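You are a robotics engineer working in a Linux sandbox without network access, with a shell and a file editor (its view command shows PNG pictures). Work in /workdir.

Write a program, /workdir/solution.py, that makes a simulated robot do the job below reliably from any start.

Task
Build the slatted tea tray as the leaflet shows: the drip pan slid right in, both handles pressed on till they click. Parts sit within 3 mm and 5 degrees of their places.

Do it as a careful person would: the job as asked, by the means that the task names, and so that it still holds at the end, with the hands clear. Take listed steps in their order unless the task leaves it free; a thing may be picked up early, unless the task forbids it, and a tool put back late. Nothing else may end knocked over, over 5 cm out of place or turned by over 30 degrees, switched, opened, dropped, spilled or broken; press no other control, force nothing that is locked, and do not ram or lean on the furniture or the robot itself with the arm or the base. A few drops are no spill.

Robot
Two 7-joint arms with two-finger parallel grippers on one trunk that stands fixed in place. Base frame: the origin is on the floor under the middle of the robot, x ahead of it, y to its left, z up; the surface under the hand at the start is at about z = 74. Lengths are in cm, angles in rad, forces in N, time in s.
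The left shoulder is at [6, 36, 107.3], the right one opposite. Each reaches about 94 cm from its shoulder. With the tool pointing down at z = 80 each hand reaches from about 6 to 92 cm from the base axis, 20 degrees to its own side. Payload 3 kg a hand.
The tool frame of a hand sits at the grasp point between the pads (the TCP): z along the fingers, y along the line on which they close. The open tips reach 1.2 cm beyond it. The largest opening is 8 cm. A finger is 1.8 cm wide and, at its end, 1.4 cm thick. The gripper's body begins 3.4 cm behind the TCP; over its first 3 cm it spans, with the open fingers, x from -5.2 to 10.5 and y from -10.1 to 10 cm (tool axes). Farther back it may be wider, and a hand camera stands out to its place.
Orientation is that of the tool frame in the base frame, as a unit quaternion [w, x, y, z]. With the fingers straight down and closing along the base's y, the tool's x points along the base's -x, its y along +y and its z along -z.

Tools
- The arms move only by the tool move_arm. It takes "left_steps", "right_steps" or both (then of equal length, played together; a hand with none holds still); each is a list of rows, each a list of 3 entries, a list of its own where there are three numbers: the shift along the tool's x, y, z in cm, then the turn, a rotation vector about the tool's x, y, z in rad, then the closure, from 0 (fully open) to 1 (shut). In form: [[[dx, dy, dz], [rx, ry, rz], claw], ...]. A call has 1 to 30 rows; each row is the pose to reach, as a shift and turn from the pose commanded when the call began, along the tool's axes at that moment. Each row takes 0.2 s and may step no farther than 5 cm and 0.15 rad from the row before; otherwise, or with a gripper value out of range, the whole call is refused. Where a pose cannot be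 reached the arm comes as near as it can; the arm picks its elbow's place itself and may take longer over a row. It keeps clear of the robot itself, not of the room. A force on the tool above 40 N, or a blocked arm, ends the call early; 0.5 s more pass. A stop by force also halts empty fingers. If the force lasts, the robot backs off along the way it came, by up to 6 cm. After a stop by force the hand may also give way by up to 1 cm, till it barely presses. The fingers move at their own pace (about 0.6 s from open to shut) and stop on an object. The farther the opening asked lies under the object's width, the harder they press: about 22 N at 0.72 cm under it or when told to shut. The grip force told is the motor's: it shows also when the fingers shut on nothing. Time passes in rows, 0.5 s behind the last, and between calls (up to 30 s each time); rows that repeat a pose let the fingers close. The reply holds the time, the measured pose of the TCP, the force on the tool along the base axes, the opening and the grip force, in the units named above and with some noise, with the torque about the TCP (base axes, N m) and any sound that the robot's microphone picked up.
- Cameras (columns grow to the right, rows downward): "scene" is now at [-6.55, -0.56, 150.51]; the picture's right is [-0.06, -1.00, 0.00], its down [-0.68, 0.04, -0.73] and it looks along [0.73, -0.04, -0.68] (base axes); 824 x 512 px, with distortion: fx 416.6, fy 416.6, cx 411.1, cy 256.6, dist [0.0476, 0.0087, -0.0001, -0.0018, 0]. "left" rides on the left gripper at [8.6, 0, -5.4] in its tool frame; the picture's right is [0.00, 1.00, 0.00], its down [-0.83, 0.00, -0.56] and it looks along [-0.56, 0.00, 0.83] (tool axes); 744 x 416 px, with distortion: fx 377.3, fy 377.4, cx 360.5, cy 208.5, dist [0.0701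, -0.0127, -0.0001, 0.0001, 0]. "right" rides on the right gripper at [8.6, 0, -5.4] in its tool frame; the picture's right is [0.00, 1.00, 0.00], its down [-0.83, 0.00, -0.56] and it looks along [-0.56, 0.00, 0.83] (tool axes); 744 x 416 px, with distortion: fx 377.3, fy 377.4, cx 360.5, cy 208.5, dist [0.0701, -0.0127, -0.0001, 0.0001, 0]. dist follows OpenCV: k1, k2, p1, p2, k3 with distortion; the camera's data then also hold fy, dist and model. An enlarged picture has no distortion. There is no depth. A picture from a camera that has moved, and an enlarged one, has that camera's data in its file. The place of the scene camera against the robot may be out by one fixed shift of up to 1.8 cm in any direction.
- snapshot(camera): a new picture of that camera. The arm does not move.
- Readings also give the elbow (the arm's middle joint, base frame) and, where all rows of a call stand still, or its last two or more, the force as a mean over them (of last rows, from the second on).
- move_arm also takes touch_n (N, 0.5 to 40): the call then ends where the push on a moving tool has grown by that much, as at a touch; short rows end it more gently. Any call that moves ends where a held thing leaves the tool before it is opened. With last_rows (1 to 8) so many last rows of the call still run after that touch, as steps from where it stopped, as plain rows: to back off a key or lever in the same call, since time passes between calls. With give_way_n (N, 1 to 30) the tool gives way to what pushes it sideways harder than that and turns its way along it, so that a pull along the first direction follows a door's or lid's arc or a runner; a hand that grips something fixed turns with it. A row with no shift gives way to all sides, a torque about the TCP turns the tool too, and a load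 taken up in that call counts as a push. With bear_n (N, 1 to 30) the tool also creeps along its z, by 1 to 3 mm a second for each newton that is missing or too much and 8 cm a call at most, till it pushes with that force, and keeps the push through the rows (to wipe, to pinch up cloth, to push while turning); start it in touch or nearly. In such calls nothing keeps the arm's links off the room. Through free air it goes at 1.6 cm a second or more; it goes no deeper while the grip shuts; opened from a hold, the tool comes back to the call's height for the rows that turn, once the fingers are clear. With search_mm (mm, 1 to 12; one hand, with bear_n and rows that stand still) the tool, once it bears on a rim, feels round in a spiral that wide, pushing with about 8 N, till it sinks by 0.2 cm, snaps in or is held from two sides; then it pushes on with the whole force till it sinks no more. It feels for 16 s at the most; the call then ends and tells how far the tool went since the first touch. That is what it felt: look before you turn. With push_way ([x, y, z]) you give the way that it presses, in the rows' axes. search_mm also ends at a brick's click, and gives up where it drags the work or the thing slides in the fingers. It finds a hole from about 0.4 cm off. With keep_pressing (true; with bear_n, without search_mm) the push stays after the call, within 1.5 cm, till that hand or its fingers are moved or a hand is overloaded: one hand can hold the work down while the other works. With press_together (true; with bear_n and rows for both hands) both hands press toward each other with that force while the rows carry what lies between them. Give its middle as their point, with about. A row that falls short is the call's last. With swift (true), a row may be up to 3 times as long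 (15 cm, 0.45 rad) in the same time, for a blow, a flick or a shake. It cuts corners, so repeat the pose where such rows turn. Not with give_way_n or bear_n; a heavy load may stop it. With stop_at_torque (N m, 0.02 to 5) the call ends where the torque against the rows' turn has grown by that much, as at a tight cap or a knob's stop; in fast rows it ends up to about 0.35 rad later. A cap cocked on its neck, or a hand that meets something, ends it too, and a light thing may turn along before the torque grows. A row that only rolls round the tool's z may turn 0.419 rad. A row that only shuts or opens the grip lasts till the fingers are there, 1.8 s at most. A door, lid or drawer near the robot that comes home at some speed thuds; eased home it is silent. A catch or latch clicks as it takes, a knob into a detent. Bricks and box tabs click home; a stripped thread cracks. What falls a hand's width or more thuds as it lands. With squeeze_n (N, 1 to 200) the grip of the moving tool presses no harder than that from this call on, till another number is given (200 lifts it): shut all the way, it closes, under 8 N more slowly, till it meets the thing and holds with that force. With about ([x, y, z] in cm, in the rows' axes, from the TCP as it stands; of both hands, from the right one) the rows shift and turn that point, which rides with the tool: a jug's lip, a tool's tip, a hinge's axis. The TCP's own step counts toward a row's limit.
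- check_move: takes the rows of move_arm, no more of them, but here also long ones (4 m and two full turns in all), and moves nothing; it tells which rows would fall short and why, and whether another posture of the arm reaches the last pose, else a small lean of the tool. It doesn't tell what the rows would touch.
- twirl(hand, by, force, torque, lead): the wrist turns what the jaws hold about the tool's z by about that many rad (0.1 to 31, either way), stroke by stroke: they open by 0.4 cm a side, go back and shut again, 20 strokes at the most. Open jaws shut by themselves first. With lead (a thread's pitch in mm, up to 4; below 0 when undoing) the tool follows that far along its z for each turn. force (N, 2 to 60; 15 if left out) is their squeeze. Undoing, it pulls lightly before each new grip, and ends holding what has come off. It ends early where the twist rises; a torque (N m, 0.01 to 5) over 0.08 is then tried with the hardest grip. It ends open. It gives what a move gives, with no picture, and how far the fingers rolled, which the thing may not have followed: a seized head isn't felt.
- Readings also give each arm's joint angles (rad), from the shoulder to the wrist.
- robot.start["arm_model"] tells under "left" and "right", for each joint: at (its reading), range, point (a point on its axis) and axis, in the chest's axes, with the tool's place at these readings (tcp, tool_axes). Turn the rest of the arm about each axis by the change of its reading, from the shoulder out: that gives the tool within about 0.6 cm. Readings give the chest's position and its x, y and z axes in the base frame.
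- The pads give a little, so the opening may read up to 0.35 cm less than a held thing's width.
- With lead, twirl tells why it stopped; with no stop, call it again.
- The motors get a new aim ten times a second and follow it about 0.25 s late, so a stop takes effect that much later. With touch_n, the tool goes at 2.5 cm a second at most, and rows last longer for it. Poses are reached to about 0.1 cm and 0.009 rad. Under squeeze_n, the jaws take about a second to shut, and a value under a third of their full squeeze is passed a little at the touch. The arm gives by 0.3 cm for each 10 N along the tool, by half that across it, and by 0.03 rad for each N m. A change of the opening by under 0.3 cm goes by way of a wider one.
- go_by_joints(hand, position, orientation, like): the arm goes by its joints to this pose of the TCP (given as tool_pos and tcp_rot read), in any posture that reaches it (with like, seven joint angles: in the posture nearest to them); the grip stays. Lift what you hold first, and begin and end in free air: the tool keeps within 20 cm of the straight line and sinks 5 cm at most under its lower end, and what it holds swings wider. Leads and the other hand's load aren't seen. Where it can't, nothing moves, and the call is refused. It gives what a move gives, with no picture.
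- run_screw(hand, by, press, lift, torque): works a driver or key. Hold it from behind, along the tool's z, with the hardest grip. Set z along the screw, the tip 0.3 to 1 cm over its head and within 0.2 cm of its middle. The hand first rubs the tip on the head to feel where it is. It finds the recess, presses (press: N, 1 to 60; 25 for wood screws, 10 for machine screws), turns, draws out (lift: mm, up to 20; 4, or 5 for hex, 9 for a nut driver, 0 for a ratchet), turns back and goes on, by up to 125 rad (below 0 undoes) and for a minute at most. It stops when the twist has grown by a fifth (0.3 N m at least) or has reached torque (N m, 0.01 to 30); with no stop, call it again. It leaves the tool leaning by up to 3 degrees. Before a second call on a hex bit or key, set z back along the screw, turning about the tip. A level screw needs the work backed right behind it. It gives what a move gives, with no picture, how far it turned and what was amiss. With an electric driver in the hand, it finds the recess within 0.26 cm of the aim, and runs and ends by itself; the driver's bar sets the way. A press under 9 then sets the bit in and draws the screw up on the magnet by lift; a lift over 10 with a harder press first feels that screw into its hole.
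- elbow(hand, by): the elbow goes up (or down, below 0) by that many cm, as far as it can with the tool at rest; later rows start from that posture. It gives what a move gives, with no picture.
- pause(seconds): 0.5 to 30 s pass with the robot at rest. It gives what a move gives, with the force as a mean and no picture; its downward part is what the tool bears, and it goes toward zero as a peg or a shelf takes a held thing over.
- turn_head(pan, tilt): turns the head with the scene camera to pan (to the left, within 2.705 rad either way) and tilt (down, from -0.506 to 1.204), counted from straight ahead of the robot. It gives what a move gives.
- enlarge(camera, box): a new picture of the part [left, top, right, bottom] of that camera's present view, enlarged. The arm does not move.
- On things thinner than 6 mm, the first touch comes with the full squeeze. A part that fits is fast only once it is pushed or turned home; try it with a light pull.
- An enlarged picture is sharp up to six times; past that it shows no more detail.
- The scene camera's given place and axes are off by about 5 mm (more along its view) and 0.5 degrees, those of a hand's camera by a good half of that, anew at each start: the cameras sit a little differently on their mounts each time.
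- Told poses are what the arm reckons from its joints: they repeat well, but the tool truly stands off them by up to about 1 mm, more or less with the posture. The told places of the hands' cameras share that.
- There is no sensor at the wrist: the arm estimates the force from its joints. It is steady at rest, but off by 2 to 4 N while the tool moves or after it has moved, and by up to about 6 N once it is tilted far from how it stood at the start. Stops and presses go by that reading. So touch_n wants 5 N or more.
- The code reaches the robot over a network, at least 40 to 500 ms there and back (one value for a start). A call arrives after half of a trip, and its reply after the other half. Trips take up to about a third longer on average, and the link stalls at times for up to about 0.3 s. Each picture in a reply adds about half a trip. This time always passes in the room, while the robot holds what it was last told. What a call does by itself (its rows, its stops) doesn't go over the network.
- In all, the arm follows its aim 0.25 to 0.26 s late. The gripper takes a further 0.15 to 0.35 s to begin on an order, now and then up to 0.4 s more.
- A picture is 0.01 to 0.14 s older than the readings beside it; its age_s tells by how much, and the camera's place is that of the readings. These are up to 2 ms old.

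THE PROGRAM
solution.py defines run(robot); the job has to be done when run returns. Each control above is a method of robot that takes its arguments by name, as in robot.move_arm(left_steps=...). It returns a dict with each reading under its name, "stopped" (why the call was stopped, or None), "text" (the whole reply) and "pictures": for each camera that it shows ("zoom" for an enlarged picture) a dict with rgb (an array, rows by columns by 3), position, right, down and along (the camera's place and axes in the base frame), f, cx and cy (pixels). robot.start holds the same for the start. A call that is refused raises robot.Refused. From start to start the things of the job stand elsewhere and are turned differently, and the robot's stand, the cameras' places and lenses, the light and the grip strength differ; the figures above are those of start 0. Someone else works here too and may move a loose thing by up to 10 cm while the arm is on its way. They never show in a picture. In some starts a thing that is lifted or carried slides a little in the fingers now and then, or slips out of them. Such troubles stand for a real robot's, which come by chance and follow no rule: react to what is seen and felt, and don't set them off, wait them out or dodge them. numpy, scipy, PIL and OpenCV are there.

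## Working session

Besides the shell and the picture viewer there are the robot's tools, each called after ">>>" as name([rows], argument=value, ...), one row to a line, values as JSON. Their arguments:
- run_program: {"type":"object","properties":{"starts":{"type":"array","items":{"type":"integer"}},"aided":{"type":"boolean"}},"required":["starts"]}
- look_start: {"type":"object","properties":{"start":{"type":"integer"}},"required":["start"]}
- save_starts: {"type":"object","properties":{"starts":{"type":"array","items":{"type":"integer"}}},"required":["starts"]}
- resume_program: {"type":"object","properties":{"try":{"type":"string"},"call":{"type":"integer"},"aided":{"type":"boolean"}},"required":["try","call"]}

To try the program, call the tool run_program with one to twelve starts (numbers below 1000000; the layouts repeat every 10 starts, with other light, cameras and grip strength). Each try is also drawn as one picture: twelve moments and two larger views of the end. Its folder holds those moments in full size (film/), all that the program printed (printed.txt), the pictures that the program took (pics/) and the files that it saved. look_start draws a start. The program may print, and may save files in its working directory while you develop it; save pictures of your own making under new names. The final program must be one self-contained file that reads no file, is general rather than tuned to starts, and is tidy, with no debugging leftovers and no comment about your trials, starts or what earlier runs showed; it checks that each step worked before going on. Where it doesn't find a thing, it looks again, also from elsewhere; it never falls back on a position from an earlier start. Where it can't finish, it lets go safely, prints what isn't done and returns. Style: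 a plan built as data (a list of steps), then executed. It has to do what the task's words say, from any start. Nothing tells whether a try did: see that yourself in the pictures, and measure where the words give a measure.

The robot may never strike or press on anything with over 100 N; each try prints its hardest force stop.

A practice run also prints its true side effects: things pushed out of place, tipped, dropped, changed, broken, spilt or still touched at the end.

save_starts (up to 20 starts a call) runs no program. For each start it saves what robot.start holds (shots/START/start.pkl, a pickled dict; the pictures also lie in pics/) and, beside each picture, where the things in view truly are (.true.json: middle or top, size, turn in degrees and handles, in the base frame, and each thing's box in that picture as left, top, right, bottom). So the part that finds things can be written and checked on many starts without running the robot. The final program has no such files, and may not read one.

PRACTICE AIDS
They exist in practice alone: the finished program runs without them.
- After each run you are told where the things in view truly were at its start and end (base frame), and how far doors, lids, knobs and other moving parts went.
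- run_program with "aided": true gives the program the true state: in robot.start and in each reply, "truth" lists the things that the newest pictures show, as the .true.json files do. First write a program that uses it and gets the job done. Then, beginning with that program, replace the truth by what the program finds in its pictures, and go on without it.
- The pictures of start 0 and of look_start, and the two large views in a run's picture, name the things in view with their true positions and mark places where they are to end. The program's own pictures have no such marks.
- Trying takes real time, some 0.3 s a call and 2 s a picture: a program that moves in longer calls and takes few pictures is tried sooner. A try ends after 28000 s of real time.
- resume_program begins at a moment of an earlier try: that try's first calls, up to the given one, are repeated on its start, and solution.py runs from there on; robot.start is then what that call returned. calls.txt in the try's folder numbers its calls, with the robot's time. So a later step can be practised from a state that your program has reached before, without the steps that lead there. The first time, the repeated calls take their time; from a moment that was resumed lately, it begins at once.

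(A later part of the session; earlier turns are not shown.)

```bash
cd /workdir && wc -l src/*.py dev/*.py && cat src/a_geometry.py src/b_vision.py
```

```text
  192 src/a_geometry.py
  352 src/b_vision.py
  190 src/c_arms.py
  174 src/d_table.py
  424 src/e_job.py
   55 dev/base0.py
   23 dev/col.py
   79 dev/fit0.py
    7 dev/lay.py
   21 dev/lay2.py
   41 dev/m1.py
   24 dev/m2.py
   43 dev/m3.py
   29 dev/ov.py
   10 dev/raw.py
   15 dev/show.py
    4 dev/sub.py
   12 dev/t2.py
   43 dev/t_plan.py
   38 dev/t_survey.py
   55 dev/tail.py
    3 dev/x_handles.py
 1834 total
"""Build the slatted tea tray: drip pan, bearers, dark slats, pale slats, handles.

Lengths are in cm and angles in degrees. A pose is a 4 x 4 matrix; a part's own axes have their
origin under its middle, x along its length and z up.
"""
import collections
import functools
import itertools
from dataclasses import dataclass

import cv2
import numpy as np
from scipy import ndimage
from scipy.spatial.transform import Rotation

inv = np.linalg.inv
X, Y, Z, ROLL, PITCH, YAW = range(6)


# ---------------------------------------------------------------- poses

def rigid(x=0.0, y=0.0, z=0.0, roll=0.0, pitch=0.0, yaw=0.0):
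    pose = np.eye(4)
    pose[:3, :3] = Rotation.from_euler("xyz", (roll, pitch, yaw), degrees=True).as_matrix()
    pose[:3, 3] = x, y, z
    return pose


def numbers(pose):
    """The six numbers from which rigid() makes this pose."""
    return np.r_[pose[:3, 3], Rotation.from_matrix(pose[:3, :3]).as_euler("xyz", degrees=True)]


def carry(pose, points):
    """The points as a pose, or as each of a stack of poses, places them."""
    return np.asarray(points, float) @ np.swapaxes(pose[..., :3, :3], -1, -2) + pose[..., None, :3, 3]


def raised(pose, height):
    return rigid(z=height) @ pose


def heading(pose):
    return np.degrees(np.arctan2(pose[..., 1, 0], pose[..., 0, 0]))


def wrap(angle):
    return (angle + 180.0) % 360.0 - 180.0


def apart(a, b):
    """Level distance between two poses."""
    return np.linalg.norm(a[..., :2, 3] - b[..., :2, 3], axis=-1)


def turn_between(a, b):
    return np.abs(wrap(heading(a) - heading(b)))


def tilted(point, **angles):
    """A turn about the given point."""
    return rigid(*point) @ rigid(**angles) @ inv(rigid(*point))


def box(x0, x1, y0, y1, z0, z1):
    return np.sort([[x0, y0, z0], [x1, y1, z1]], axis=0)


def corners(block):
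    return np.array(list(itertools.product(*block.T)))


def underside(block, spacing):
    """Points that cover the bottom of a box."""
    x, y = (np.linspace(a, b, int((b - a) / spacing) + 2) for a, b in block.T[:2])
    return np.array([(a, b, block[0, Z]) for a in x for b in y])


def hull(points):
    return cv2.convexHull(np.ascontiguousarray(points[:, :2], np.float32))[:, 0]


def crosses(boxes, points, eye, start=0.0):
    """Which of the sight lines from points to eye meet one of the boxes, beyond the share start."""
    way = eye - points
    way = np.where(np.abs(way) < 1e-9, 1e-9, way)[:, None]
    a, b = (boxes[:, 0] - points[:, None]) / way, (boxes[:, 1] - points[:, None]) / way
    enter, leave = np.minimum(a, b).max(2), np.maximum(a, b).min(2)
    return ((enter < leave) & (leave > start) & (enter < 1.0)).any(1)


# ---------------------------------------------------------------- the parts of the kit

class Shape:
    """A part as a union of boxes, with points along its edges for fitting it to pictures.

    wood: boxes in the part's colour; turned: round pieces in that colour, which give no edges;
    tin: boxes of which only the top rim is fitted; extra: pieces that only take up room.
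    """

    def __init__(self, colour, wood, turned=(), tin=(), extra=(), bevel=0.04, spacing=0.25):
        self.colour, self.period = colour, 360.0 if tin else 180.0
        self.coloured = np.array([*wood, *turned], float)
        self.boxes = np.array([*wood, *turned, *tin, *extra], float)
        self.bounds = np.array([self.boxes[:, 0].min(0), self.boxes[:, 1].max(0)])
        edges = [self._edges(block, bevel, spacing) for block in wood]
        edges += [self._rim(block, spacing) for block in tin]
        self.points, self.along, self.outward = (np.concatenate(e) for e in zip(*edges))

    def _edges(self, block, bevel, spacing):
        points, along, outward = [], [], []
        for axis in range(3):
            a, b = np.eye(3)[(axis + 1) % 3], np.eye(3)[(axis + 2) % 3]
            count = max(1, int((block[1, axis] - block[0, axis]) / spacing))
            share = np.outer((np.arange(count) + 0.5) / count, np.eye(3)[axis])
            sides = np.array([a + b, a - b, b - a, -a - b])
            for corner in (0 * a, a, b, a + b):
                line = block[0] + (share + corner) * (block[1] - block[0])
                probes = (line[:, None] + 0.02 * sides)[:, :, None]
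                solid = ((probes > self.boxes[:, 0]) & (probes < self.boxes[:, 1])).all(3).any(2)
                edge = solid.sum(1) % 2 == 1
                out = -(solid[edge] @ sides) / np.sqrt(2)
                points.append(line[edge] - 0.41 * bevel * out * (solid[edge].sum(1) == 1)[:, None])
                along.append(np.tile(np.eye(3)[axis], (edge.sum(), 1)))
                outward.append(out)
        return np.concatenate(points), np.concatenate(along), np.concatenate(outward)

    @staticmethod
    def _rim(block, spacing):
        (x0, y0, _), (x1, y1, top) = block
        ends = [((x, y0 + 1), (x, y1 - 1)) for x in (x0, x1)] + [((x0 + 1, y1), (x1 - 1, y1))]
        lines = [np.linspace(a, b, int(np.hypot(*np.subtract(b, a)) / spacing / 2)) for a, b in ends]
        flat = np.concatenate(lines)
        along = np.concatenate([np.tile(np.eye(3)[k], (len(line), 1)) for k, line in zip((1, 1, 0), lines)])
        return np.c_[flat, np.full(len(flat), top)], along, np.tile([0.0, 0.0, 1.0], (len(flat), 1))


WALL_TOP, DOWEL_TOP, FLOOR_TOP, POCKET_FLOOR = 5.2, 6.2, 0.5, 2.6
BEARER_Y, DOWEL_X, DOWEL_Y = 4.2, 9.85, 2.5
BEARER_HEIGHT, NOTCH_FLOOR, SLAT_HEIGHT, HANDLE_HEIGHT = 1.75, 1.0, 1.6, 3.0
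NOTCH_X = [2.8 * (k - 2.5) for k in range(6)]


def frame_shape():
    wood = [box(-10.65, 10.65, -8, 8, 0, FLOOR_TOP), box(-9.05, 9.05, 6.8, 8, FLOOR_TOP, WALL_TOP),
            box(-9.05, 9.05, -8, -6.8, 2.55, WALL_TOP)]
    for s in (-1, 1):
        wood += [box(9.75 * s, 10.65 * s, -8, 8, FLOOR_TOP, WALL_TOP),
                 box(9.05 * s, 9.75 * s, -8, 8, FLOOR_TOP, 2.55),
                 box(8.0 * s, 9.05 * s, -8, 6.8, FLOOR_TOP, 2.55)]
        wood += [box(9.05 * s, 9.75 * s, y0, y1, 2.55, WALL_TOP)
                 for y0, y1 in ((-8, -4.91), (-3.49, 3.49), (4.91, 8))]
    dowels = [box(x - 0.33, x + 0.33, y - 0.33, y + 0.33, WALL_TOP, DOWEL_TOP)
              for x in (-DOWEL_X, DOWEL_X) for y in (-DOWEL_Y, DOWEL_Y)]
    return Shape("frame", wood, extra=dowels, spacing=0.35)


def bearer_shape():
    ends = [-9.69] + [x + s * 0.71 for x in NOTCH_X for s in (-1, 1)] + [9.69]
    teeth = [box(a, b, -0.65, 0.65, NOTCH_FLOOR, BEARER_HEIGHT) for a, b in zip(ends[::2], ends[1::2])]
    return Shape("pale", [box(-9.69, 9.69, -0.65, 0.65, 0, NOTCH_FLOOR)] + teeth, spacing=0.2)


SLAT = [box(-6.7, 6.7, -0.65, 0.65, 0, SLAT_HEIGHT)]
SHAPES = {
    "frame": frame_shape(),
    "pan": Shape("pale", [box(-8.6, 8.6, -0.6, 0.6, 0, 2.6)], tin=[box(-7.86, 7.86, 0.6, 15.2, 0, 1.8)],
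                 extra=[box(-0.85, 0.85, -2.6, -0.6, 0.45, 2.15)]),
    "bearer": bearer_shape(),
    "dark slat": Shape("dark", SLAT, spacing=0.15),
    "pale slat": Shape("pale", SLAT, spacing=0.15),
    "handle": Shape("pale", [box(-3.8, 3.8, -0.7, 0.7, 1.8, HANDLE_HEIGHT)],
                    turned=[box(x - 0.7, x + 0.7, -0.7, 0.7, 0, 1.8) for x in (-DOWEL_Y, DOWEL_Y)],
                    bevel=0.2, spacing=0.12),
}


@dataclass(eq=False)
class Part:
    kind: str
    pose: np.ndarray

    @property
    def shape(self):
        return SHAPES[self.kind]

    def solid(self):
        return self.pose, self.shape.boxes

    def outline(self, margin=0.0):
        """The corners of its footprint on the table."""
        return hull(carry(self.pose, corners(self.shape.bounds + margin * np.array([[-1.0], [1.0]]))))


# ---------------------------------------------------------------- seeing

HUES = {"pale": (39, 70), "frame": (-10, 38), "dark": (-15, 20)}


def ramp(value, low, high):
    return np.clip((value - low) / (high - low), 0.0, 1.0)


class View:
    """One picture, with its camera's pose and maps of where it shows each kind of wood."""

    def __init__(self, picture, mount=np.eye(4), shift=np.zeros(3), white=None, fingers=()):
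        self.told = np.eye(4)
        axes = np.stack([picture["right"], picture["down"], picture["along"]], axis=1)
        self.told[:3, :3], self.told[:3, 3] = Rotation.from_matrix(axes).as_matrix(), picture["position"]
        self.pose, self.fingers = rigid(*shift) @ self.told @ mount, fingers
        self.focal, self.centre = picture["f"], np.array([picture["cx"], picture["cy"]])
        self.lens = picture.get("dist", (0.0, 0.0))
        self.size = np.array(picture["rgb"].shape[1::-1])
        rgb = picture["rgb"].astype(np.float32)
        self.light = cv2.GaussianBlur(np.log(rgb + 12), (0, 0), 0.8)
        smooth = np.log(cv2.GaussianBlur(rgb, (0, 0), 0.9) + 14)
        self.tint = np.dstack([smooth[..., 0] - smooth[..., 1], smooth[..., 1] - smooth[..., 2]])
        self.white = self._table_tint() if white is None else white
        a, b = (self.tint - self.white).transpose(2, 0, 1)
        self.vivid, hue = np.hypot(a, b), np.degrees(np.arctan2(b, a))
        self.wood = {name: (ramp(self.vivid, 0.11, 0.22) * ramp(hue, low - 4, low + 4)
                            * ramp(hue, high + 4, high - 4)).astype(np.float32)
                     for name, (low, high) in HUES.items()}

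    def _table_tint(self):
        """The table top is grey, so its tint is the camera's colour cast."""
        x, y = np.mgrid[57:92:1.0, -45:20:1.0]
        spots = self.pixels(np.c_[x.ravel(), y.ravel(), np.full(x.size, 74.0)])
        u, v = spots[self.shows(spots)].astype(int).T
        tints = self.tint[v, u]
        greyer = tints[tints.sum(1) <= np.percentile(tints.sum(1), 70)]
        return np.median(greyer, axis=0)

    def project(self, points):
        """Pixels of points that are given in the camera's axes."""
        flat = points[:, :2] / np.maximum(points[:, 2:], 0.5)
        square = np.minimum((flat ** 2).sum(1, keepdims=True), 2.5)
        return flat * (1 + self.lens[0] * square + self.lens[1] * square ** 2) * self.focal + self.centre

    def pixels(self, points):
        return self.project(carry(inv(self.pose), points))

    def shows(self, pixels, margin=3):
        return ((pixels > margin) & (pixels < self.size - 1 - margin)).all(1)

    @staticmethod
    def read(image, pixels):
        pixels = pixels.astype(np.float32)
        return cv2.remap(image, pixels[..., 0], pixels[..., 1], cv2.INTER_LINEAR,
                         borderMode=cv2.BORDER_REPLICATE)

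    def silhouette(self, part, grow=0):
        """Where the picture would show the part's wood."""
        mask = np.zeros(self.size[::-1], np.uint8)
        for block in part.shape.coloured:
            spots = self.pixels(carry(part.pose, corners(block)))
            cv2.fillConvexPoly(mask, cv2.convexHull(np.round(spots).astype(np.int32)), 1)
        return cv2.dilate(mask, np.ones((2 * grow + 1,) * 2, np.uint8))


class Edges:
    """The edge points of a shape that a view shows, and what the picture holds across each."""

    def __init__(self, view, shape, in_camera, blockers):
        eye = inv(in_camera)[:3, 3]
        points = carry(in_camera, shape.points)
        seen = np.flatnonzero(view.shows(view.project(points)) & (points[:, 2] > 1.0))
        lifted = shape.points[seen] + 0.12 * shape.outward[seen]
        clear = ~crosses(shape.boxes, lifted, eye)
        for pose, boxes in [*blockers, *view.fingers]:
            into = inv(pose) @ view.pose @ in_camera
            clear &= ~crosses(boxes, carry(into, lifted), carry(into, [eye])[0])
        self.view, self.colour, seen = view, shape.colour, seen[clear]
        self.points, along = shape.points[seen], shape.along[seen]
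        self.pixels = self.at(in_camera)
        step = view.project(carry(in_camera, self.points + 0.01 * along)) - self.pixels
        self.tangent = step / (np.linalg.norm(step, axis=1, keepdims=True) + 1e-9)
        self.normal = self.tangent @ [[0.0, 1.0], [-1.0, 0.0]]
        self.cm_per_pixel = points[seen, 2] / view.focal
        across = np.cross(along, self.points - eye)
        across /= np.linalg.norm(across, axis=1, keepdims=True) + 1e-9
        shift = view.project(carry(in_camera, self.points + 0.01 * across)) - self.pixels
        across *= np.sign((shift * self.normal).sum(1))[:, None]
        before, after = (crosses(shape.coloured, self.points + s * across, eye, -9.0) for s in (-0.15, 0.15))
        self.side = after.astype(float) - before

    def __len__(self):
        return len(self.points)

    def at(self, in_camera):
        return self.view.project(carry(in_camera, self.points))

    def offsets(self, in_camera):
        """How far across its edge each point lies, in pixels, with the shape at another pose."""
        return ((self.at(in_camera) - self.pixels) * self.normal).sum(1)

    def _lines(self, image, steps):
        line = self.pixels[:, None] + self.normal[:, None] * steps[:, None]
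        return sum(self.view.read(image, line + s * self.tangent[:, None]) for s in (-1.5, 0.0, 1.5)) / 3

    def contrast(self, reach):
        """Edge strength across each point at half-pixel steps, from -reach to reach."""
        line = self._lines(self.view.light, np.arange(-2 * reach - 1, 2 * reach + 2) / 2)
        change = line[:, 2:] - line[:, :-2]
        grey = change.mean(2)
        return np.sqrt(grey ** 2 + 4 * ((change - grey[..., None]) ** 2).sum(2))

    def border(self, reach, width=2):
        """How well the wood's colour ends across each point of the outline, at the same steps."""
        line = self._lines(self.view.wood[self.colour], np.arange(-2 * (reach + width), 2 * (reach + width) + 1) / 2)
        return (line[:, 4 * width:] - line[:, :-4 * width]) * self.side[:, None]

    def nearest(self, reach):
        """The offset of the likeliest picture edge within reach of each point, and its weight."""
        strength = self.contrast(reach + 1)
        steps = np.arange(-2 * reach - 1, 2 * reach + 2) / 2
        left, mid, right = strength[:, :-2], strength[:, 1:-1], strength[:, 2:]
        peaks = (mid >= left) & (mid > right)
        best = np.argmax(peaks * mid * np.exp(-0.5 * (steps / reach) ** 2), axis=1)
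        left, mid, right, found = (a[np.arange(len(best)), best] for a in (left, mid, right, peaks))
        offset = steps[best] + 0.25 * (left - right) / np.minimum(left - 2 * mid + right, -1e-6)
        return offset * found, found * ramp(mid, 0.015, 0.08)


def nudge(axis, amount):
    return rigid(*(amount * np.eye(6)[axis]))


def search(view, shape, pose, spans, blockers=()):
    """The pose, within spans {axis: size} of the given one, whose edges suit the picture best."""
    axes, sizes = list(spans), np.array(list(spans.values()), float)
    grid = np.array(list(itertools.product(np.linspace(-1, 1, 9), repeat=len(axes))))
    for _ in range(4):
        in_camera = inv(view.pose) @ pose
        edges = Edges(view, shape, in_camera, blockers)
        if len(edges) < 12:
            break
        slopes = np.array([edges.offsets(in_camera @ nudge(a, s / 20)) * 20 for a, s in zip(axes, sizes)])
        pitch = np.percentile(np.abs(slopes).sum(0), 70) / 4
        reach = int(min(np.abs(slopes).sum(0).max(), 110)) + 2
        merit = 0.6 * ramp(edges.contrast(reach), 0.015, 0.09) + edges.border(reach, int(max(2, pitch / 2)))
        merit = ndimage.gaussian_filter1d(ndimage.maximum_filter1d(merit, int(pitch) + 1), 0.6 * pitch + 0.5)
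        index = np.clip(np.round(2 * (grid @ slopes + reach)).astype(int), 0, 4 * reach)
        best = grid[np.argmax(merit[np.arange(len(edges)), index].mean(1) - 0.004 * (grid ** 2).sum(1))]
        pose = pose @ rigid(*(np.eye(6)[axes].T @ (best * sizes)))
        if pitch < 2.0:
            break
        sizes = sizes / 2.5
    return pose


def adjust(views, shape, in_camera, spreads, blockers=(), reaches=(4, 3, 2, 2)):
    """Fit numbers v, each expected within its spread of 0, so that in_camera(view, v) suits the views."""
    spreads = np.asarray(spreads, float)
    values = np.zeros(len(spreads))
    for reach in reaches:
        slopes, misses, weights, scales = [], [], [], []
        for view in views:
            edges = Edges(view, shape, in_camera(view, values), blockers)
            if len(edges) < 12:
                continue
            offset, weight = edges.nearest(reach)
            rows = [edges.offsets(in_camera(view, values + 0.02 * s)) / 0.02 for s in np.diag(spreads)]
            slopes.append(np.array(rows).T)
            misses.append(offset)
            weights.append(weight * 25 / max(weight.sum(), 50))
            scales.append(np.hypot(0.6, 0.012 / edges.cm_per_pixel))
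        if not slopes:
            break
        slope, miss, weight, scale = (np.concatenate(a) for a in (slopes, misses, weights, scales))
        change = np.zeros(len(spreads))
        for _ in range(4):
            trust = weight / (scale ** 2 + (miss - slope @ change) ** 2 * 2 / reach)
            change = np.linalg.solve((slope.T * trust) @ slope + np.eye(len(spreads)),
                                     (slope.T * trust) @ miss - values / spreads)
        values = values + change * spreads
    return values


def refine(view, shape, pose, spreads, blockers=(), reaches=(4, 3, 2, 2)):
    """The pose fitted to the picture's edges along the axes in spreads {axis: expected error}."""
    basis = np.eye(6)[list(spreads)].T
    values = adjust([view], shape, lambda v, x: inv(v.pose) @ pose @ rigid(*(basis @ x)),
                    list(spreads.values()), blockers, reaches)
    return pose @ rigid(*(basis @ values))


@dataclass
class Likeness:
    """How well a picture bears a pose out; each share runs from 0 to 1."""
    edges: float = 0.0
    outline: float = 0.0
    ends: float = 0.0
    count: int = 0

    @property
    def score(self):
        return (self.edges + self.outline + self.ends) / 3


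def likeness(view, shape, pose, blockers=()):
    edges = Edges(view, shape, inv(view.pose) @ pose, blockers)
    if len(edges) < 12:
        return Likeness()
    offset, weight = edges.nearest(3)
    close = weight * (np.abs(offset) < np.hypot(1.2, 0.05 / edges.cm_per_pixel))
    border, rim = edges.border(0, 3)[:, 0], edges.side != 0
    tip = shape.coloured[:, 1, X].max() - 0.12
    ends = [border[rim & (s * edges.points[:, X] > tip)] for s in (-1, 1)]
    ends = [end.mean() for end in ends if len(end) > 2]
    outline = border[rim].mean() if rim.any() else 0.0
    return Likeness(close.mean(), outline, min(ends, default=outline), len(edges))


def fit_lying(view, part, within, blockers=(), turn=8.0):
    """A part fitted to a picture as it lies level, near where it is taken to be."""
    pose = search(view, part.shape, part.pose, {X: within, Y: within, YAW: turn}, blockers)
    pose = refine(view, part.shape, pose, {X: 0.5, Y: 0.5, YAW: 3.0}, blockers)
    return Part(part.kind, pose), likeness(view, part.shape, pose, blockers)


def fit_held(view, shape, pose):
    """A part fitted to a picture as it sits in the fingers, in which it may have slid or turned."""
    spreads = {X: 0.3, Y: 0.1, Z: 0.15, ROLL: 1.0, PITCH: 1.5, YAW: 0.7}
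    best, merit = pose, 0.0
    for x, pitch in itertools.product((0.0, -0.45, 0.45, -0.9, 0.9), (0.0, -5.0, 5.0, -10.0, 10.0)):
        toll = 0.05 * abs(x) + 0.006 * abs(pitch)
        if merit < 0.95 - toll:
            fit = refine(view, shape, pose @ tilted((0, 0, 1.2), pitch=pitch) @ rigid(x=x), spreads,
                         reaches=(14, 9, 5, 3, 2))
            best, merit = max((best, merit), (fit, likeness(view, shape, fit).edges - toll), key=lambda pair: pair[1])
    return best, merit


class Ground:
    """The table seen from straight above, as maps over a grid of the base's x and y."""
    STEP, LOW, HIGH = 0.25, np.array([46.0, -66.0]), np.array([104.0, 46.0])

    def __init__(self, view, level):
        self.view, self.level = view, level
        self.x, self.y = np.mgrid[self.LOW[0]:self.HIGH[0]:self.STEP, self.LOW[1]:self.HIGH[1]:self.STEP]

    def flat(self, image, height=0.0):
        """A map of an image of the view, for what lies at that height over the table."""
        spots = self.view.pixels(np.c_[self.x.ravel(), self.y.ravel(), np.full(self.x.size, self.level + height)])
        return self.view.read(image, spots.reshape(*self.x.shape, 2)) * self.view.shows(spots).reshape(self.x.shape)

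    def cells(self, outline):
        mask = np.zeros(self.x.shape, np.uint8)
        cv2.fillConvexPoly(mask, np.round((outline - self.LOW) / self.STEP).astype(np.int32)[:, ::-1], 1)
        return mask > 0

    def under(self, cells, points):
        """What a map holds under each point."""
        index = np.round((points[..., :2] - self.LOW) / self.STEP).astype(int)
        return cells[index[..., 0].clip(0, cells.shape[0] - 1), index[..., 1].clip(0, cells.shape[1] - 1)]

    def top_and_leaflet(self, parts):
        """The table top, which is plain grey, and the bright card that stands on it."""
        grey = self.flat(self.view.light.mean(2))
        plain = (self.flat(cv2.GaussianBlur(self.view.vivid, (0, 0), 1.0)) < 0.11) & (grey > 0)
        grey -= np.median(grey[plain])
        trend = np.stack([np.ones_like(grey), self.x, self.y], axis=-1)
        covered = np.any([self.cells(part.outline(4.0)) for part in parts if "slat" not in part.kind], axis=0)
        for _ in range(2):
            patch = ndimage.binary_opening(plain & (np.abs(grey) < 0.2), iterations=2)
            patch &= largest(patch | covered)
            grey = grey - trend @ np.linalg.lstsq(trend[patch], grey[patch], rcond=None)[0]
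        top = self.cells(hull(np.c_[self.x[patch], self.y[patch]]))
        card = ndimage.binary_opening((grey > 0.19) & ndimage.binary_erosion(top, iterations=8) & ~covered, iterations=2)
        return top, self.cells(hull(np.c_[self.x[card], self.y[card]])) if card.sum() > 400 else card

    def _stamp(self, shape, pose, height):
        """Weights for a map: positive where the shape would show, negative beside it and off its ends."""
        half, eye = int((np.abs(shape.coloured[..., :2]).max() * 1.25 + 4) / self.STEP), self.view.pose[:3, 3]
        inside = np.zeros((2 * half + 1,) * 2, np.uint8)
        for k in np.argsort(-np.linalg.norm(carry(pose, shape.boxes.mean(1)) - eye, axis=1)):
            rays = carry(pose, corners(shape.boxes[k])) - eye
            spots = (eye + rays * (self.level + height - eye[Z]) / rays[:, 2:] - pose[:3, 3])[:, 1::-1]
            spots = np.round(spots / self.STEP + half).astype(np.int32)
            cv2.fillConvexPoly(inside, cv2.convexHull(spots), int(k < len(shape.coloured)))
        gap = cv2.distanceTransform(1 - inside, cv2.DIST_L2, 3) * self.STEP
        along = np.abs(np.tensordot(pose[:2, 0], np.mgrid[-half:half + 1, -half:half + 1] * self.STEP, 1))
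        ring, ends = (gap > 0.5) & (gap < 1.2), along > shape.coloured[..., X].max() + 0.4
        zones = (1.0, inside), (-0.5, ring & ~ends), (-0.5, ring & ends)
        return sum(weight * zone / max(zone.sum(), 1) for weight, zone in zones).astype(np.float32)

    def matches(self, image, shape, count, near):
        """Poses at which the image shows the shape as it would look near that place, best first."""
        height = shape.coloured[..., Z].mean()
        filled, yaws = self.flat(image, height), np.arange(0.0, shape.period, 6.0)
        stamps = (self._stamp(shape, rigid(*near, self.level, yaw=yaw), height) for yaw in yaws)
        merits = [cv2.filter2D(filled, -1, stamp, borderType=cv2.BORDER_CONSTANT) for stamp in stamps]
        merit, turn = np.max(merits, axis=0), np.argmax(merits, axis=0)
        peaks = np.argwhere((merit == ndimage.maximum_filter(merit, 11)) & (merit > 0.42))
        peaks = sorted(map(tuple, peaks), key=lambda cell: -merit[cell])[:count]
        return [rigid(self.x[cell], self.y[cell], self.level, yaw=yaws[turn[cell]]) for cell in peaks]


def largest(mask):
    labels, _ = ndimage.label(mask)
    return mask & (labels == np.argmax(np.bincount(labels.ravel(), mask.ravel())))


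def either_way(view, part, within, blockers=()):
    """Fit a part that is not symmetric both ways round, and keep the way that suits better."""
    fits = [fit_lying(view, Part(part.kind, part.pose @ rigid(yaw=yaw)), within, blockers) for yaw in (0, 180)]
    return max(fits, key=lambda fit: fit[1].score)


def guess_frame(ground):
    """Rough poses of the frame, each good to within a half turn."""
    image, shape = ground.view.wood["frame"], SHAPES["frame"]
    places = [pose[:2, 3] for pose in ground.matches(image, shape, 1, (78.0, -12.0))]
    return [pose for place in places for pose in ground.matches(image, shape, 2, place)]


def slot_side(views, frame):
    """The frame, or the frame turned by half: as the views show the table through its slot, or not."""
    ways, vote = [frame, Part("frame", frame.pose @ rigid(yaw=180))], 0.0
    for view in views:
        shown = [view.silhouette(way).astype(float) for way in ways]
        vote += ((shown[0] - shown[1]) * (view.wood["frame"] - 0.5)).sum()
    return ways[int(vote < 0)]


def find_loose(ground, wanted, known, near=(72.0, -10.0)):
    """The parts in wanted {kind: count} that lie on the table, apart from those known."""
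    view, blockers, found = ground.view, [part.solid() for part in known], []
    taken = sum((view.silhouette(part, 1) for part in known), np.zeros(view.size[::-1])) > 0
    # A handle looks much like the end of a slat, so the long parts are accounted for first.
    for kinds in (wanted.keys() - {"handle"}, wanted.keys() & {"handle"}):
        fits = [(either_way if kind == "pan" else fit_lying)(view, Part(kind, pose), 1.2, blockers)
                for kind in sorted(kinds)
                for pose in ground.matches(view.wood[SHAPES[kind].colour] * ~taken, SHAPES[kind],
                                           2 * wanted[kind] + 4, near)]
        for part, like in sorted(fits, key=lambda fit: -fit[1].score):
            own = view.silhouette(part) > 0
            spare = sum(other.kind == part.kind for other in found) < wanted[part.kind]
            if spare and like.score > 0.55 and taken[own].mean() < 0.4:
                found.append(part)
                taken |= own
    return found
```

```bash
cd /workdir && cat src/c_arms.py src/d_table.py
```

```text
# ---------------------------------------------------------------- the arms
# A hand's pose has its origin at the TCP, z up the fingers and y along the line on which they
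# close; its camera rides on the -x side.

TOOL = np.diag([-1.0, 1.0, -1.0, 1.0])
TIP, WIDEST, TRAVEL_HEIGHT = 1.2, 8.0, 13.0


class Trouble(Exception):
    """Something did not go as it should, so the step has to be looked at afresh."""


def hand_boxes(opening):
    """The two fingers, which thicken toward their roots, and last the gripper's body."""
    fingers = [box(-0.95, 0.95, s * opening / 2, s * (opening / 2 + thick), low, high)
               for s in (-1, 1) for thick, low, high in ((1.4, -TIP, 0.8), (1.8, 0.8, 2.0), (2.6, 2.0, 3.4))]
    return np.array([*fingers, box(-10.5, 5.2, -10.1, 10.1, 3.4, 6.4)])


@functools.lru_cache
def hand_points(opening):
    return np.concatenate([underside(block, 0.9) for block in hand_boxes(opening)])


class Link:
    """The robot, with its latest readings."""

    def __init__(self, robot):
        self.robot, self.readings = robot, dict(robot.start)

    def call(self, control, **arguments):
        try:
            reply = getattr(self.robot, control)(**arguments)
        except self.robot.Refused as refusal:
            raise Trouble(f"{control} was refused: {refusal}") from refusal
        self.readings.update(reply)
        return reply


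class Arm:
    SPAN = 71.9                 # from shoulder to wrist, stretched out
    WRIST = 20.7, 8.8           # the wrist lies so far up the hand, and so far in toward the shoulder
    TWIST = -105.0, 190.0       # how far the hand turns from pointing outward
    DOOR = -50.0                # how far to the right the hand may go
    RESTING = [0.0, -0.38, 0.0, 2.09, 0.0, 1.43, 0.0]
    ELBOW_OUT = [0.11, 0.38, 0.08, 2.03, -0.04, 0.74, 0.21]
    ELBOW_IN = [0.75, 0.45, -0.59, 2.02, 0.35, 0.77, -0.05]

    def __init__(self, link, side, posture):
        self.link, self.side, self.posture = link, side, posture
        self.outer = 1 if side == "left" else -1
        self.shoulder = np.array([6.0, 36.0 * self.outer, link.readings["chest position"][Z]])
        self.ready = rigid(65.0, 25.0 * self.outer, 96.0)
        self.resting, self.claw, self.held_width = False, 0.0, None
        self.mount, self.white = np.eye(4), None
        self.aim = self.pose        # the commanded pose, from which the rows count

    def reading(self, name):
        return self.link.readings[f"{self.side}_{name}"]

    @property
    def pose(self):
        tool = rigid(*self.reading("tool_pos"))
        tool[:3, :3] = Rotation.from_quat(np.roll(self.reading("tcp_rot"), -1)).as_matrix()
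        return tool @ TOOL

    @property
    def width(self):
        return self.reading("gripper_width")

    # -- what it can reach; these take one pose or a stack of them

    def outward(self, poses):
        way = (poses[..., :3, 3] - self.shoulder) * (1, 1, 0)
        return way / np.linalg.norm(way, axis=-1, keepdims=True)

    def bearing(self, poses):
        way = self.outward(poses)
        return np.degrees(np.arctan2(way[..., Y], way[..., X]))

    def twist(self, poses):
        middle = np.mean(self.TWIST)
        return wrap(self.outer * (self.bearing(poses) - heading(poses)) - middle) + middle

    def slack(self, poses):
        """By how much the arm could stretch farther."""
        up = poses[..., :3, 2]
        way = poses[..., :3, 3] + self.WRIST[0] * up - self.shoulder
        along = (way * up).sum(-1)
        return self.SPAN - np.hypot(along, np.sqrt((way ** 2).sum(-1) - along ** 2) - self.WRIST[1])

    def clears_door(self, poses):
        """Far to the right the elbow nears the open door, the more so the farther the hand is turned."""
        return poses[..., Y, 3] > self.DOOR + 0.03 * np.maximum(self.twist(poses), 0.0)

    def manages(self, poses, slack=0.8):
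        twist, leans_back = self.twist(poses), (poses[..., :3, 2] * self.outward(poses)).sum(-1)
        return ((self.slack(poses) > slack) & (twist > self.TWIST[0]) & (twist < self.TWIST[1])
                & (leans_back < 0.2) & self.clears_door(poses))

    def within_reach(self, pose, slack=0.6):
        return rigid(*(1.05 * min(0.0, self.slack(pose) - slack) * self.outward(pose))) @ pose

    # -- moving

    def line(self, start, goal, pace=4.0, pivot=np.eye(4), bow=0.0):
        """Poses from start to goal, one a row: the pivot goes straight, or bows toward the robot."""
        first, last = (numbers(pose @ pivot) for pose in (start, goal))
        last[YAW] = first[YAW] + (self.bearing(goal) - self.bearing(start)
                                  - self.outer * (self.twist(goal) - self.twist(start)))
        turns = np.abs(last - first)[ROLL:].sum() / min(7.5, 3.0 + 1.5 * pace)
        rows = int(max((np.linalg.norm((last - first)[:ROLL]) + 3 * bow) / pace, turns)) + 1
        way = np.linspace(first, last, rows + 1)
        way[:, X] -= bow * np.sin(np.linspace(0, np.pi, rows + 1))
        return [self.within_reach(rigid(*values) @ inv(pivot), 0.2) for values in way[1:]]

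    def play(self, poses, **options):
        """Go through the poses; tells why the arm was stopped, if it was."""
        for first in range(0, len(poses), 26):
            steps = [TOOL @ inv(self.aim) @ pose @ TOOL for pose in poses[first:first + 26]]
            rows = [[step[:3, 3].tolist(), Rotation.from_matrix(step[:3, :3]).as_rotvec().tolist(), self.claw]
                    for step in steps]
            stopped = self.link.call("move_arm", **{f"{self.side}_steps": rows}, **options)["stopped"]
            goal = poses[first + len(rows) - 1]
            miss = numbers(inv(goal) @ self.pose)
            self.aim = self.pose if stopped or "bear_n" in options else goal @ rigid(*(0.3 * miss))
            if self.held_width and self.width < self.held_width - min(0.5, self.held_width / 2):
                self.held_width = None
                raise Trouble("the part slipped out of the fingers")
            if stopped:
                return stopped
        return None

    def feel(self, *goals, pace=0.5, **options):
        """Go through the goals in straight lines; tells why the arm was stopped, if it was."""
        stops = [self.aim, *goals]
        return self.play([pose for a, b in zip(stops, goals) for pose in self.line(a, b, pace)], **options)

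    def move(self, *goals, pace=4.0, **options):
        self.arrive(goals[-1], self.feel(*goals, pace=pace, **options))

    def arrive(self, goal, stopped):
        miss = inv(goal) @ self.pose
        if stopped or np.linalg.norm(miss[:3, 3]) > 1.0 or Rotation.from_matrix(miss[:3, :3]).magnitude() > 0.07:
            raise Trouble(f"the {self.side} hand did not get there ({stopped or 'it fell short'})")

    def set_opening(self, opening):
        """The fingers go to this opening with the next rows."""
        self.claw, self.held_width = float(1.0 - opening / WIDEST), None

    def open(self, opening):
        self.set_opening(opening)
        self.play([self.aim])

    def shut_on(self, width):
        self.open(0.0)
        if not max(width - 0.3, width / 2) < self.width < width + 0.15:
            raise Trouble(f"the fingers shut to {self.width:.2f} cm on what should be {width} cm wide")
        self.held_width = self.width

    def _swing(self, goal, posture):
        turn = np.roll(Rotation.from_matrix((goal @ TOOL)[:3, :3]).as_quat(), 1)
        reply = self.link.call("go_by_joints", hand=self.side, position=goal[:3, 3].tolist(),
                               orientation=turn.tolist(), like=posture)
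        self.aim = self.pose if reply["stopped"] else goal
        self.arrive(goal, reply["stopped"])

    def travel(self, goal, height):
        """Take the empty hand to the goal by way of that height."""
        if self.resting:
            self._swing(self.ready, self.posture)
            self.resting = False
        ways = [raised(pose, height - pose[Z, 3]) for pose in (self.aim, goal) if pose[Z, 3] < height - 0.5]
        self.move(*ways, goal)

    def rest(self, height):
        """Draw the hand back, out of the scene camera's way."""
        if not self.resting:
            if self.pose[Z, 3] < self.ready[Z, 3] + 2.0:
                self.travel(self.ready, height)
            self._swing(rigid(50.0, 37.0 * self.outer, 122.0), self.RESTING)
            self.resting = True

    def look(self):
        picture = self.link.call("snapshot", camera=self.side)["pictures"][self.side]
        view = View(picture, self.mount, white=self.white, fingers=[(self.pose, hand_boxes(self.width)[:-1])])
        self.white = view.white
        return view


# ---------------------------------------------------------------- where to grip and where to put things

@dataclass(eq=False)
class Grip:
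    """A way to hold a part: the hand's pose in the part's axes, as it comes to it and as it holds it."""
    taking: np.ndarray
    held: np.ndarray
    width: float
    opening: float
    cost: float


def grips_at(spot, width, opening, cost=0.0, pitches=(0,), rolls=(0,)):
    """Grips with the fingertips at the spot, either way round, upright or leaning."""
    return [Grip(spot @ rigid(yaw=yaw, pitch=pitch, roll=roll) @ rigid(z=TIP),
                 spot @ rigid(yaw=yaw, pitch=pitch) @ rigid(z=TIP),
                 width, opening, cost + abs(pitch) / 20 + abs(roll) / 15)
            for yaw in (0, 180) for pitch in pitches for roll in rolls]


def bar_grips(tips, width, offsets=(), pitches=(0,)):
    return [grip for x in (0.0, *offsets, *np.negative(offsets))
            for grip in grips_at(rigid(x=x, z=tips), width, 2.6, abs(x) / 5, pitches, (0, -9, 9))]


PAN_SEAT = rigid(y=-8.6, z=FLOOR_TOP)
PAN_START = rigid(y=-16.6) @ PAN_SEAT
KNOB_SIDE, FRAME_TOLL = 2.2, 1.2
LEANS = 0, -10, 10, -18, 18, 26, 33
PANEL_GRIPS = [Grip(pose, pose, 1.2, 2.6, 0.0) for pose in (rigid(z=1.8, yaw=yaw) @ rigid(x=KNOB_SIDE) for yaw in (0, 180))]
PINCHES = [grip for x in (-KNOB_SIDE, KNOB_SIDE) for grip in grips_at(rigid(x, -8.0, 1.9), 2.4, 4.2)]
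BACK_WALL, FRONT_WALL = (grips_at(rigid(y=y, z=3.25), 1.2, 3.2) for y in (7.4, -7.4))
FITTING_GRIPS = {
    "pan": PANEL_GRIPS,
    "bearer": bar_grips(0.65, 1.3),
    "dark slat": bar_grips(0.7, 1.3),
    "pale slat": bar_grips(0.7, 1.3),
    "handle": bar_grips(1.7, 1.4),
}
SHIFTING_GRIPS = {
    "pan": PANEL_GRIPS + [grip for spot in (rigid(y=15.15), rigid(7.8, 6.0, yaw=90), rigid(-7.8, 6.0, yaw=90))
                          for grip in grips_at(raised(spot, 0.45), 0.3, 2.4, 1.0)],
    "bearer": bar_grips(0.65, 1.3, (2.8, 5.6), LEANS),
    "dark slat": bar_grips(0.7, 1.3, (2.0, 4.0, 5.5), LEANS),
    "pale slat": bar_grips(0.7, 1.3, (2.0, 4.0, 5.5), LEANS),
    "handle": bar_grips(1.7, 1.4, (), LEANS),
}


@dataclass
class Move:
    """One part carried from where it lies to a new place on the table."""
    part: Part
    goal: np.ndarray
    arm: Arm = None
    grip: Grip = None
    cost: float = np.inf


class Table:
    """What lies where, as last seen."""

    def __init__(self, ground, top, leaflet, frame, fitted, loose):
        self.ground, self.top, self.leaflet = ground, top, ndimage.binary_dilation(leaflet, iterations=9)
        self.frame, self.fitted, self.loose = frame, fitted, loose
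        self._heights = {}

    def heights(self, without=None):
        """A map of the z that a hand has to stay above, were that part not there."""
        if without not in self._heights:
            gone = [without, *(self.fitted if without is self.frame else ())]
            heights = self.ground.level + 30.0 * self.leaflet
            for part in (part for part in [self.frame, *self.fitted, *self.loose] if part not in gone):
                for block in part.shape.boxes:
                    points = carry(part.pose, corners(block + [[-0.25, -0.25, 0], [0.25, 0.25, 0]]))
                    heights = np.maximum(heights, points[:, Z].max() * self.ground.cells(hull(points)))
            self._heights[without] = heights
        return self._heights[without]

    def clearance(self, points, without=None):
        return (points[..., Z] - self.ground.under(self.heights(without), points)).min(-1)

    def has_room(self, hands, opening, part=None):
        return self.clearance(carry(hands, hand_points(opening)), part) > 0.15

    def usable(self, arm, part, grips):
        """The grips by which the arm can take the part as it lies, best first."""
        hands = ((grip, part.pose @ grip.taking) for grip in sorted(grips, key=lambda grip: grip.cost))
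        return [grip for grip, hand in hands if arm.manages(hand) and self.has_room(hand, grip.opening, part)]

    def places(self, step, turn):
        """Poses all over the part of the table that the hands reach."""
        x, y, yaw = np.mgrid[55:86:step, -52:30:step, 0:360:turn].reshape(3, -1)
        poses = np.tile(np.eye(4), (len(x), 1, 1))
        poses[:, :3, :3] = Rotation.from_euler("z", yaw[:, None], degrees=True).as_matrix()
        poses[:, :3, 3] = np.c_[x, y, np.full(len(x), self.ground.level)]
        return poses

    def best_move(self, part, goals, costs, arms, grips):
        """The cheapest way to take the part to one of the goals with one grip."""
        best, order = Move(part, None), np.argsort(costs)
        goals, costs = goals[order], costs[order]
        for arm in arms:
            for grip in self.usable(arm, part, grips):
                hands = goals[costs + grip.cost < best.cost] @ grip.held
                managed = np.flatnonzero(arm.manages(hands, 1.2))[:300]
                for k in managed[self.has_room(hands[managed], grip.opening, part)][:1]:
                    best = Move(part, goals[k], arm, grip, costs[k] + grip.cost)
        return best

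    def free_place(self, part, arms, keep_free=None):
        """A move of the part to free ground, if possible where the first of the arms can grip it for fitting."""
        taken = (self.heights(part) > self.ground.level) | (False if keep_free is None else keep_free)
        gaps = ndimage.distance_transform_edt(~taken) * self.ground.STEP
        inland = ndimage.distance_transform_edt(self.top) * self.ground.STEP
        goals = self.places(1.5, 15.0)
        goals = goals[(self.ground.under(np.minimum(gaps, inland), goals[:, :3, 3]) > 2.4)
                      & ((apart(goals, part.pose) > 2.0) | (turn_between(goals, part.pose) > 20.0))]
        points = carry(goals, underside(part.shape.bounds, 1.5))
        gap, edge = (self.ground.under(cells, points).min(1) for cells in (gaps, inland))
        fits = (gap > 1.2) & (edge > 1.0)
        goals, gap, edge = goals[fits], gap[fits], edge[fits]
        handy = np.zeros(len(goals), bool)
        for grip in (grip for grip in FITTING_GRIPS[part.kind] if not grip.cost):
            managed = arms[0].manages(goals @ grip.held, 2.2) & ~handy
            handy[managed] = self.has_room(goals[managed] @ grip.held, grip.opening + 1.0, part)
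        costs = (0.02 * apart(goals, part.pose) + 0.004 * turn_between(goals, part.pose) + by_the_door(goals)
                 + 0.6 * np.maximum(3.8 - gap, 0) + 0.3 * np.maximum(4.0 - edge, 0)
                 + ~handy * (5.0 + 0.2 * np.maximum(5.0 - arms[0].slack(goals), 0)))
        return self.best_move(part, goals, costs, arms, SHIFTING_GRIPS[part.kind])

    def frame_site(self, arms, grips, room, costs_at):
        """Where the frame should stand: its move there, and the loose parts that lie in its room.

        room: boxes in the frame's axes that have to be free; costs_at(poses, strict) rates each
        pose for the work that is to be done there.
        """
        marks = np.zeros(self.top.shape, int)
        for bit, part in enumerate(self.loose):
            marks |= self.ground.cells(part.outline()) * (1 << bit)
        sound = ndimage.binary_erosion(self.top, iterations=8) & ~self.leaflet
        pan = sum(1 << bit for bit, part in enumerate(self.loose) if part.kind == "pan")
        tolls = [1.5 if any(self.usable(arm, part, SHIFTING_GRIPS[part.kind]) for arm in arms) else 20.0
                 for part in self.loose]

        def rate(poses, strict):
            costs = costs_at(poses, strict)
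            poses, costs = poses[np.isfinite(costs)], costs[np.isfinite(costs)]
            grown = 0.8 * strict * np.array([[-1, -1, 0], [1, 1, 0]])
            under = [carry(poses, underside(block + grown, 1.2)) for block in room]
            met = [np.bitwise_or.reduce(self.ground.under(marks, points), axis=1) for points in under]
            costs = costs + np.where(self.ground.under(sound, under[0]).all(1) & (met[0] & pan == 0), 0, np.inf)
            met = np.bitwise_or.reduce(met) & ~pan
            blockers = met[:, None] >> np.arange(len(self.loose)) & 1
            return poses, costs + blockers @ tolls, blockers

        _, staying, blockers = rate(self.frame.pose[None], False)
        move = Move(self.frame, self.frame.pose, cost=min(staying, default=np.inf))
        if move.cost > FRAME_TOLL:
            poses, costs, in_the_way = rate(self.places(1.5, 10.0), True)
            costs += FRAME_TOLL + 0.01 * apart(poses, self.frame.pose) + 0.002 * turn_between(poses, self.frame.pose)
            other = self.best_move(self.frame, poses, costs, arms[:1], grips)
            if other.cost < move.cost:
                move, blockers = other, in_the_way[(poses == other.goal).all((1, 2))]
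        if not np.isfinite(move.cost):
            raise Trouble("there is no place for the frame")
        return move, [part for part, met in zip(self.loose, blockers[0]) if met]


def by_the_door(hands):
    """A cost for work far to the right, where the forearm comes close to the door post."""
    return 0.15 * np.maximum(-38.0 - hands[..., Y, 3], 0.0)
```

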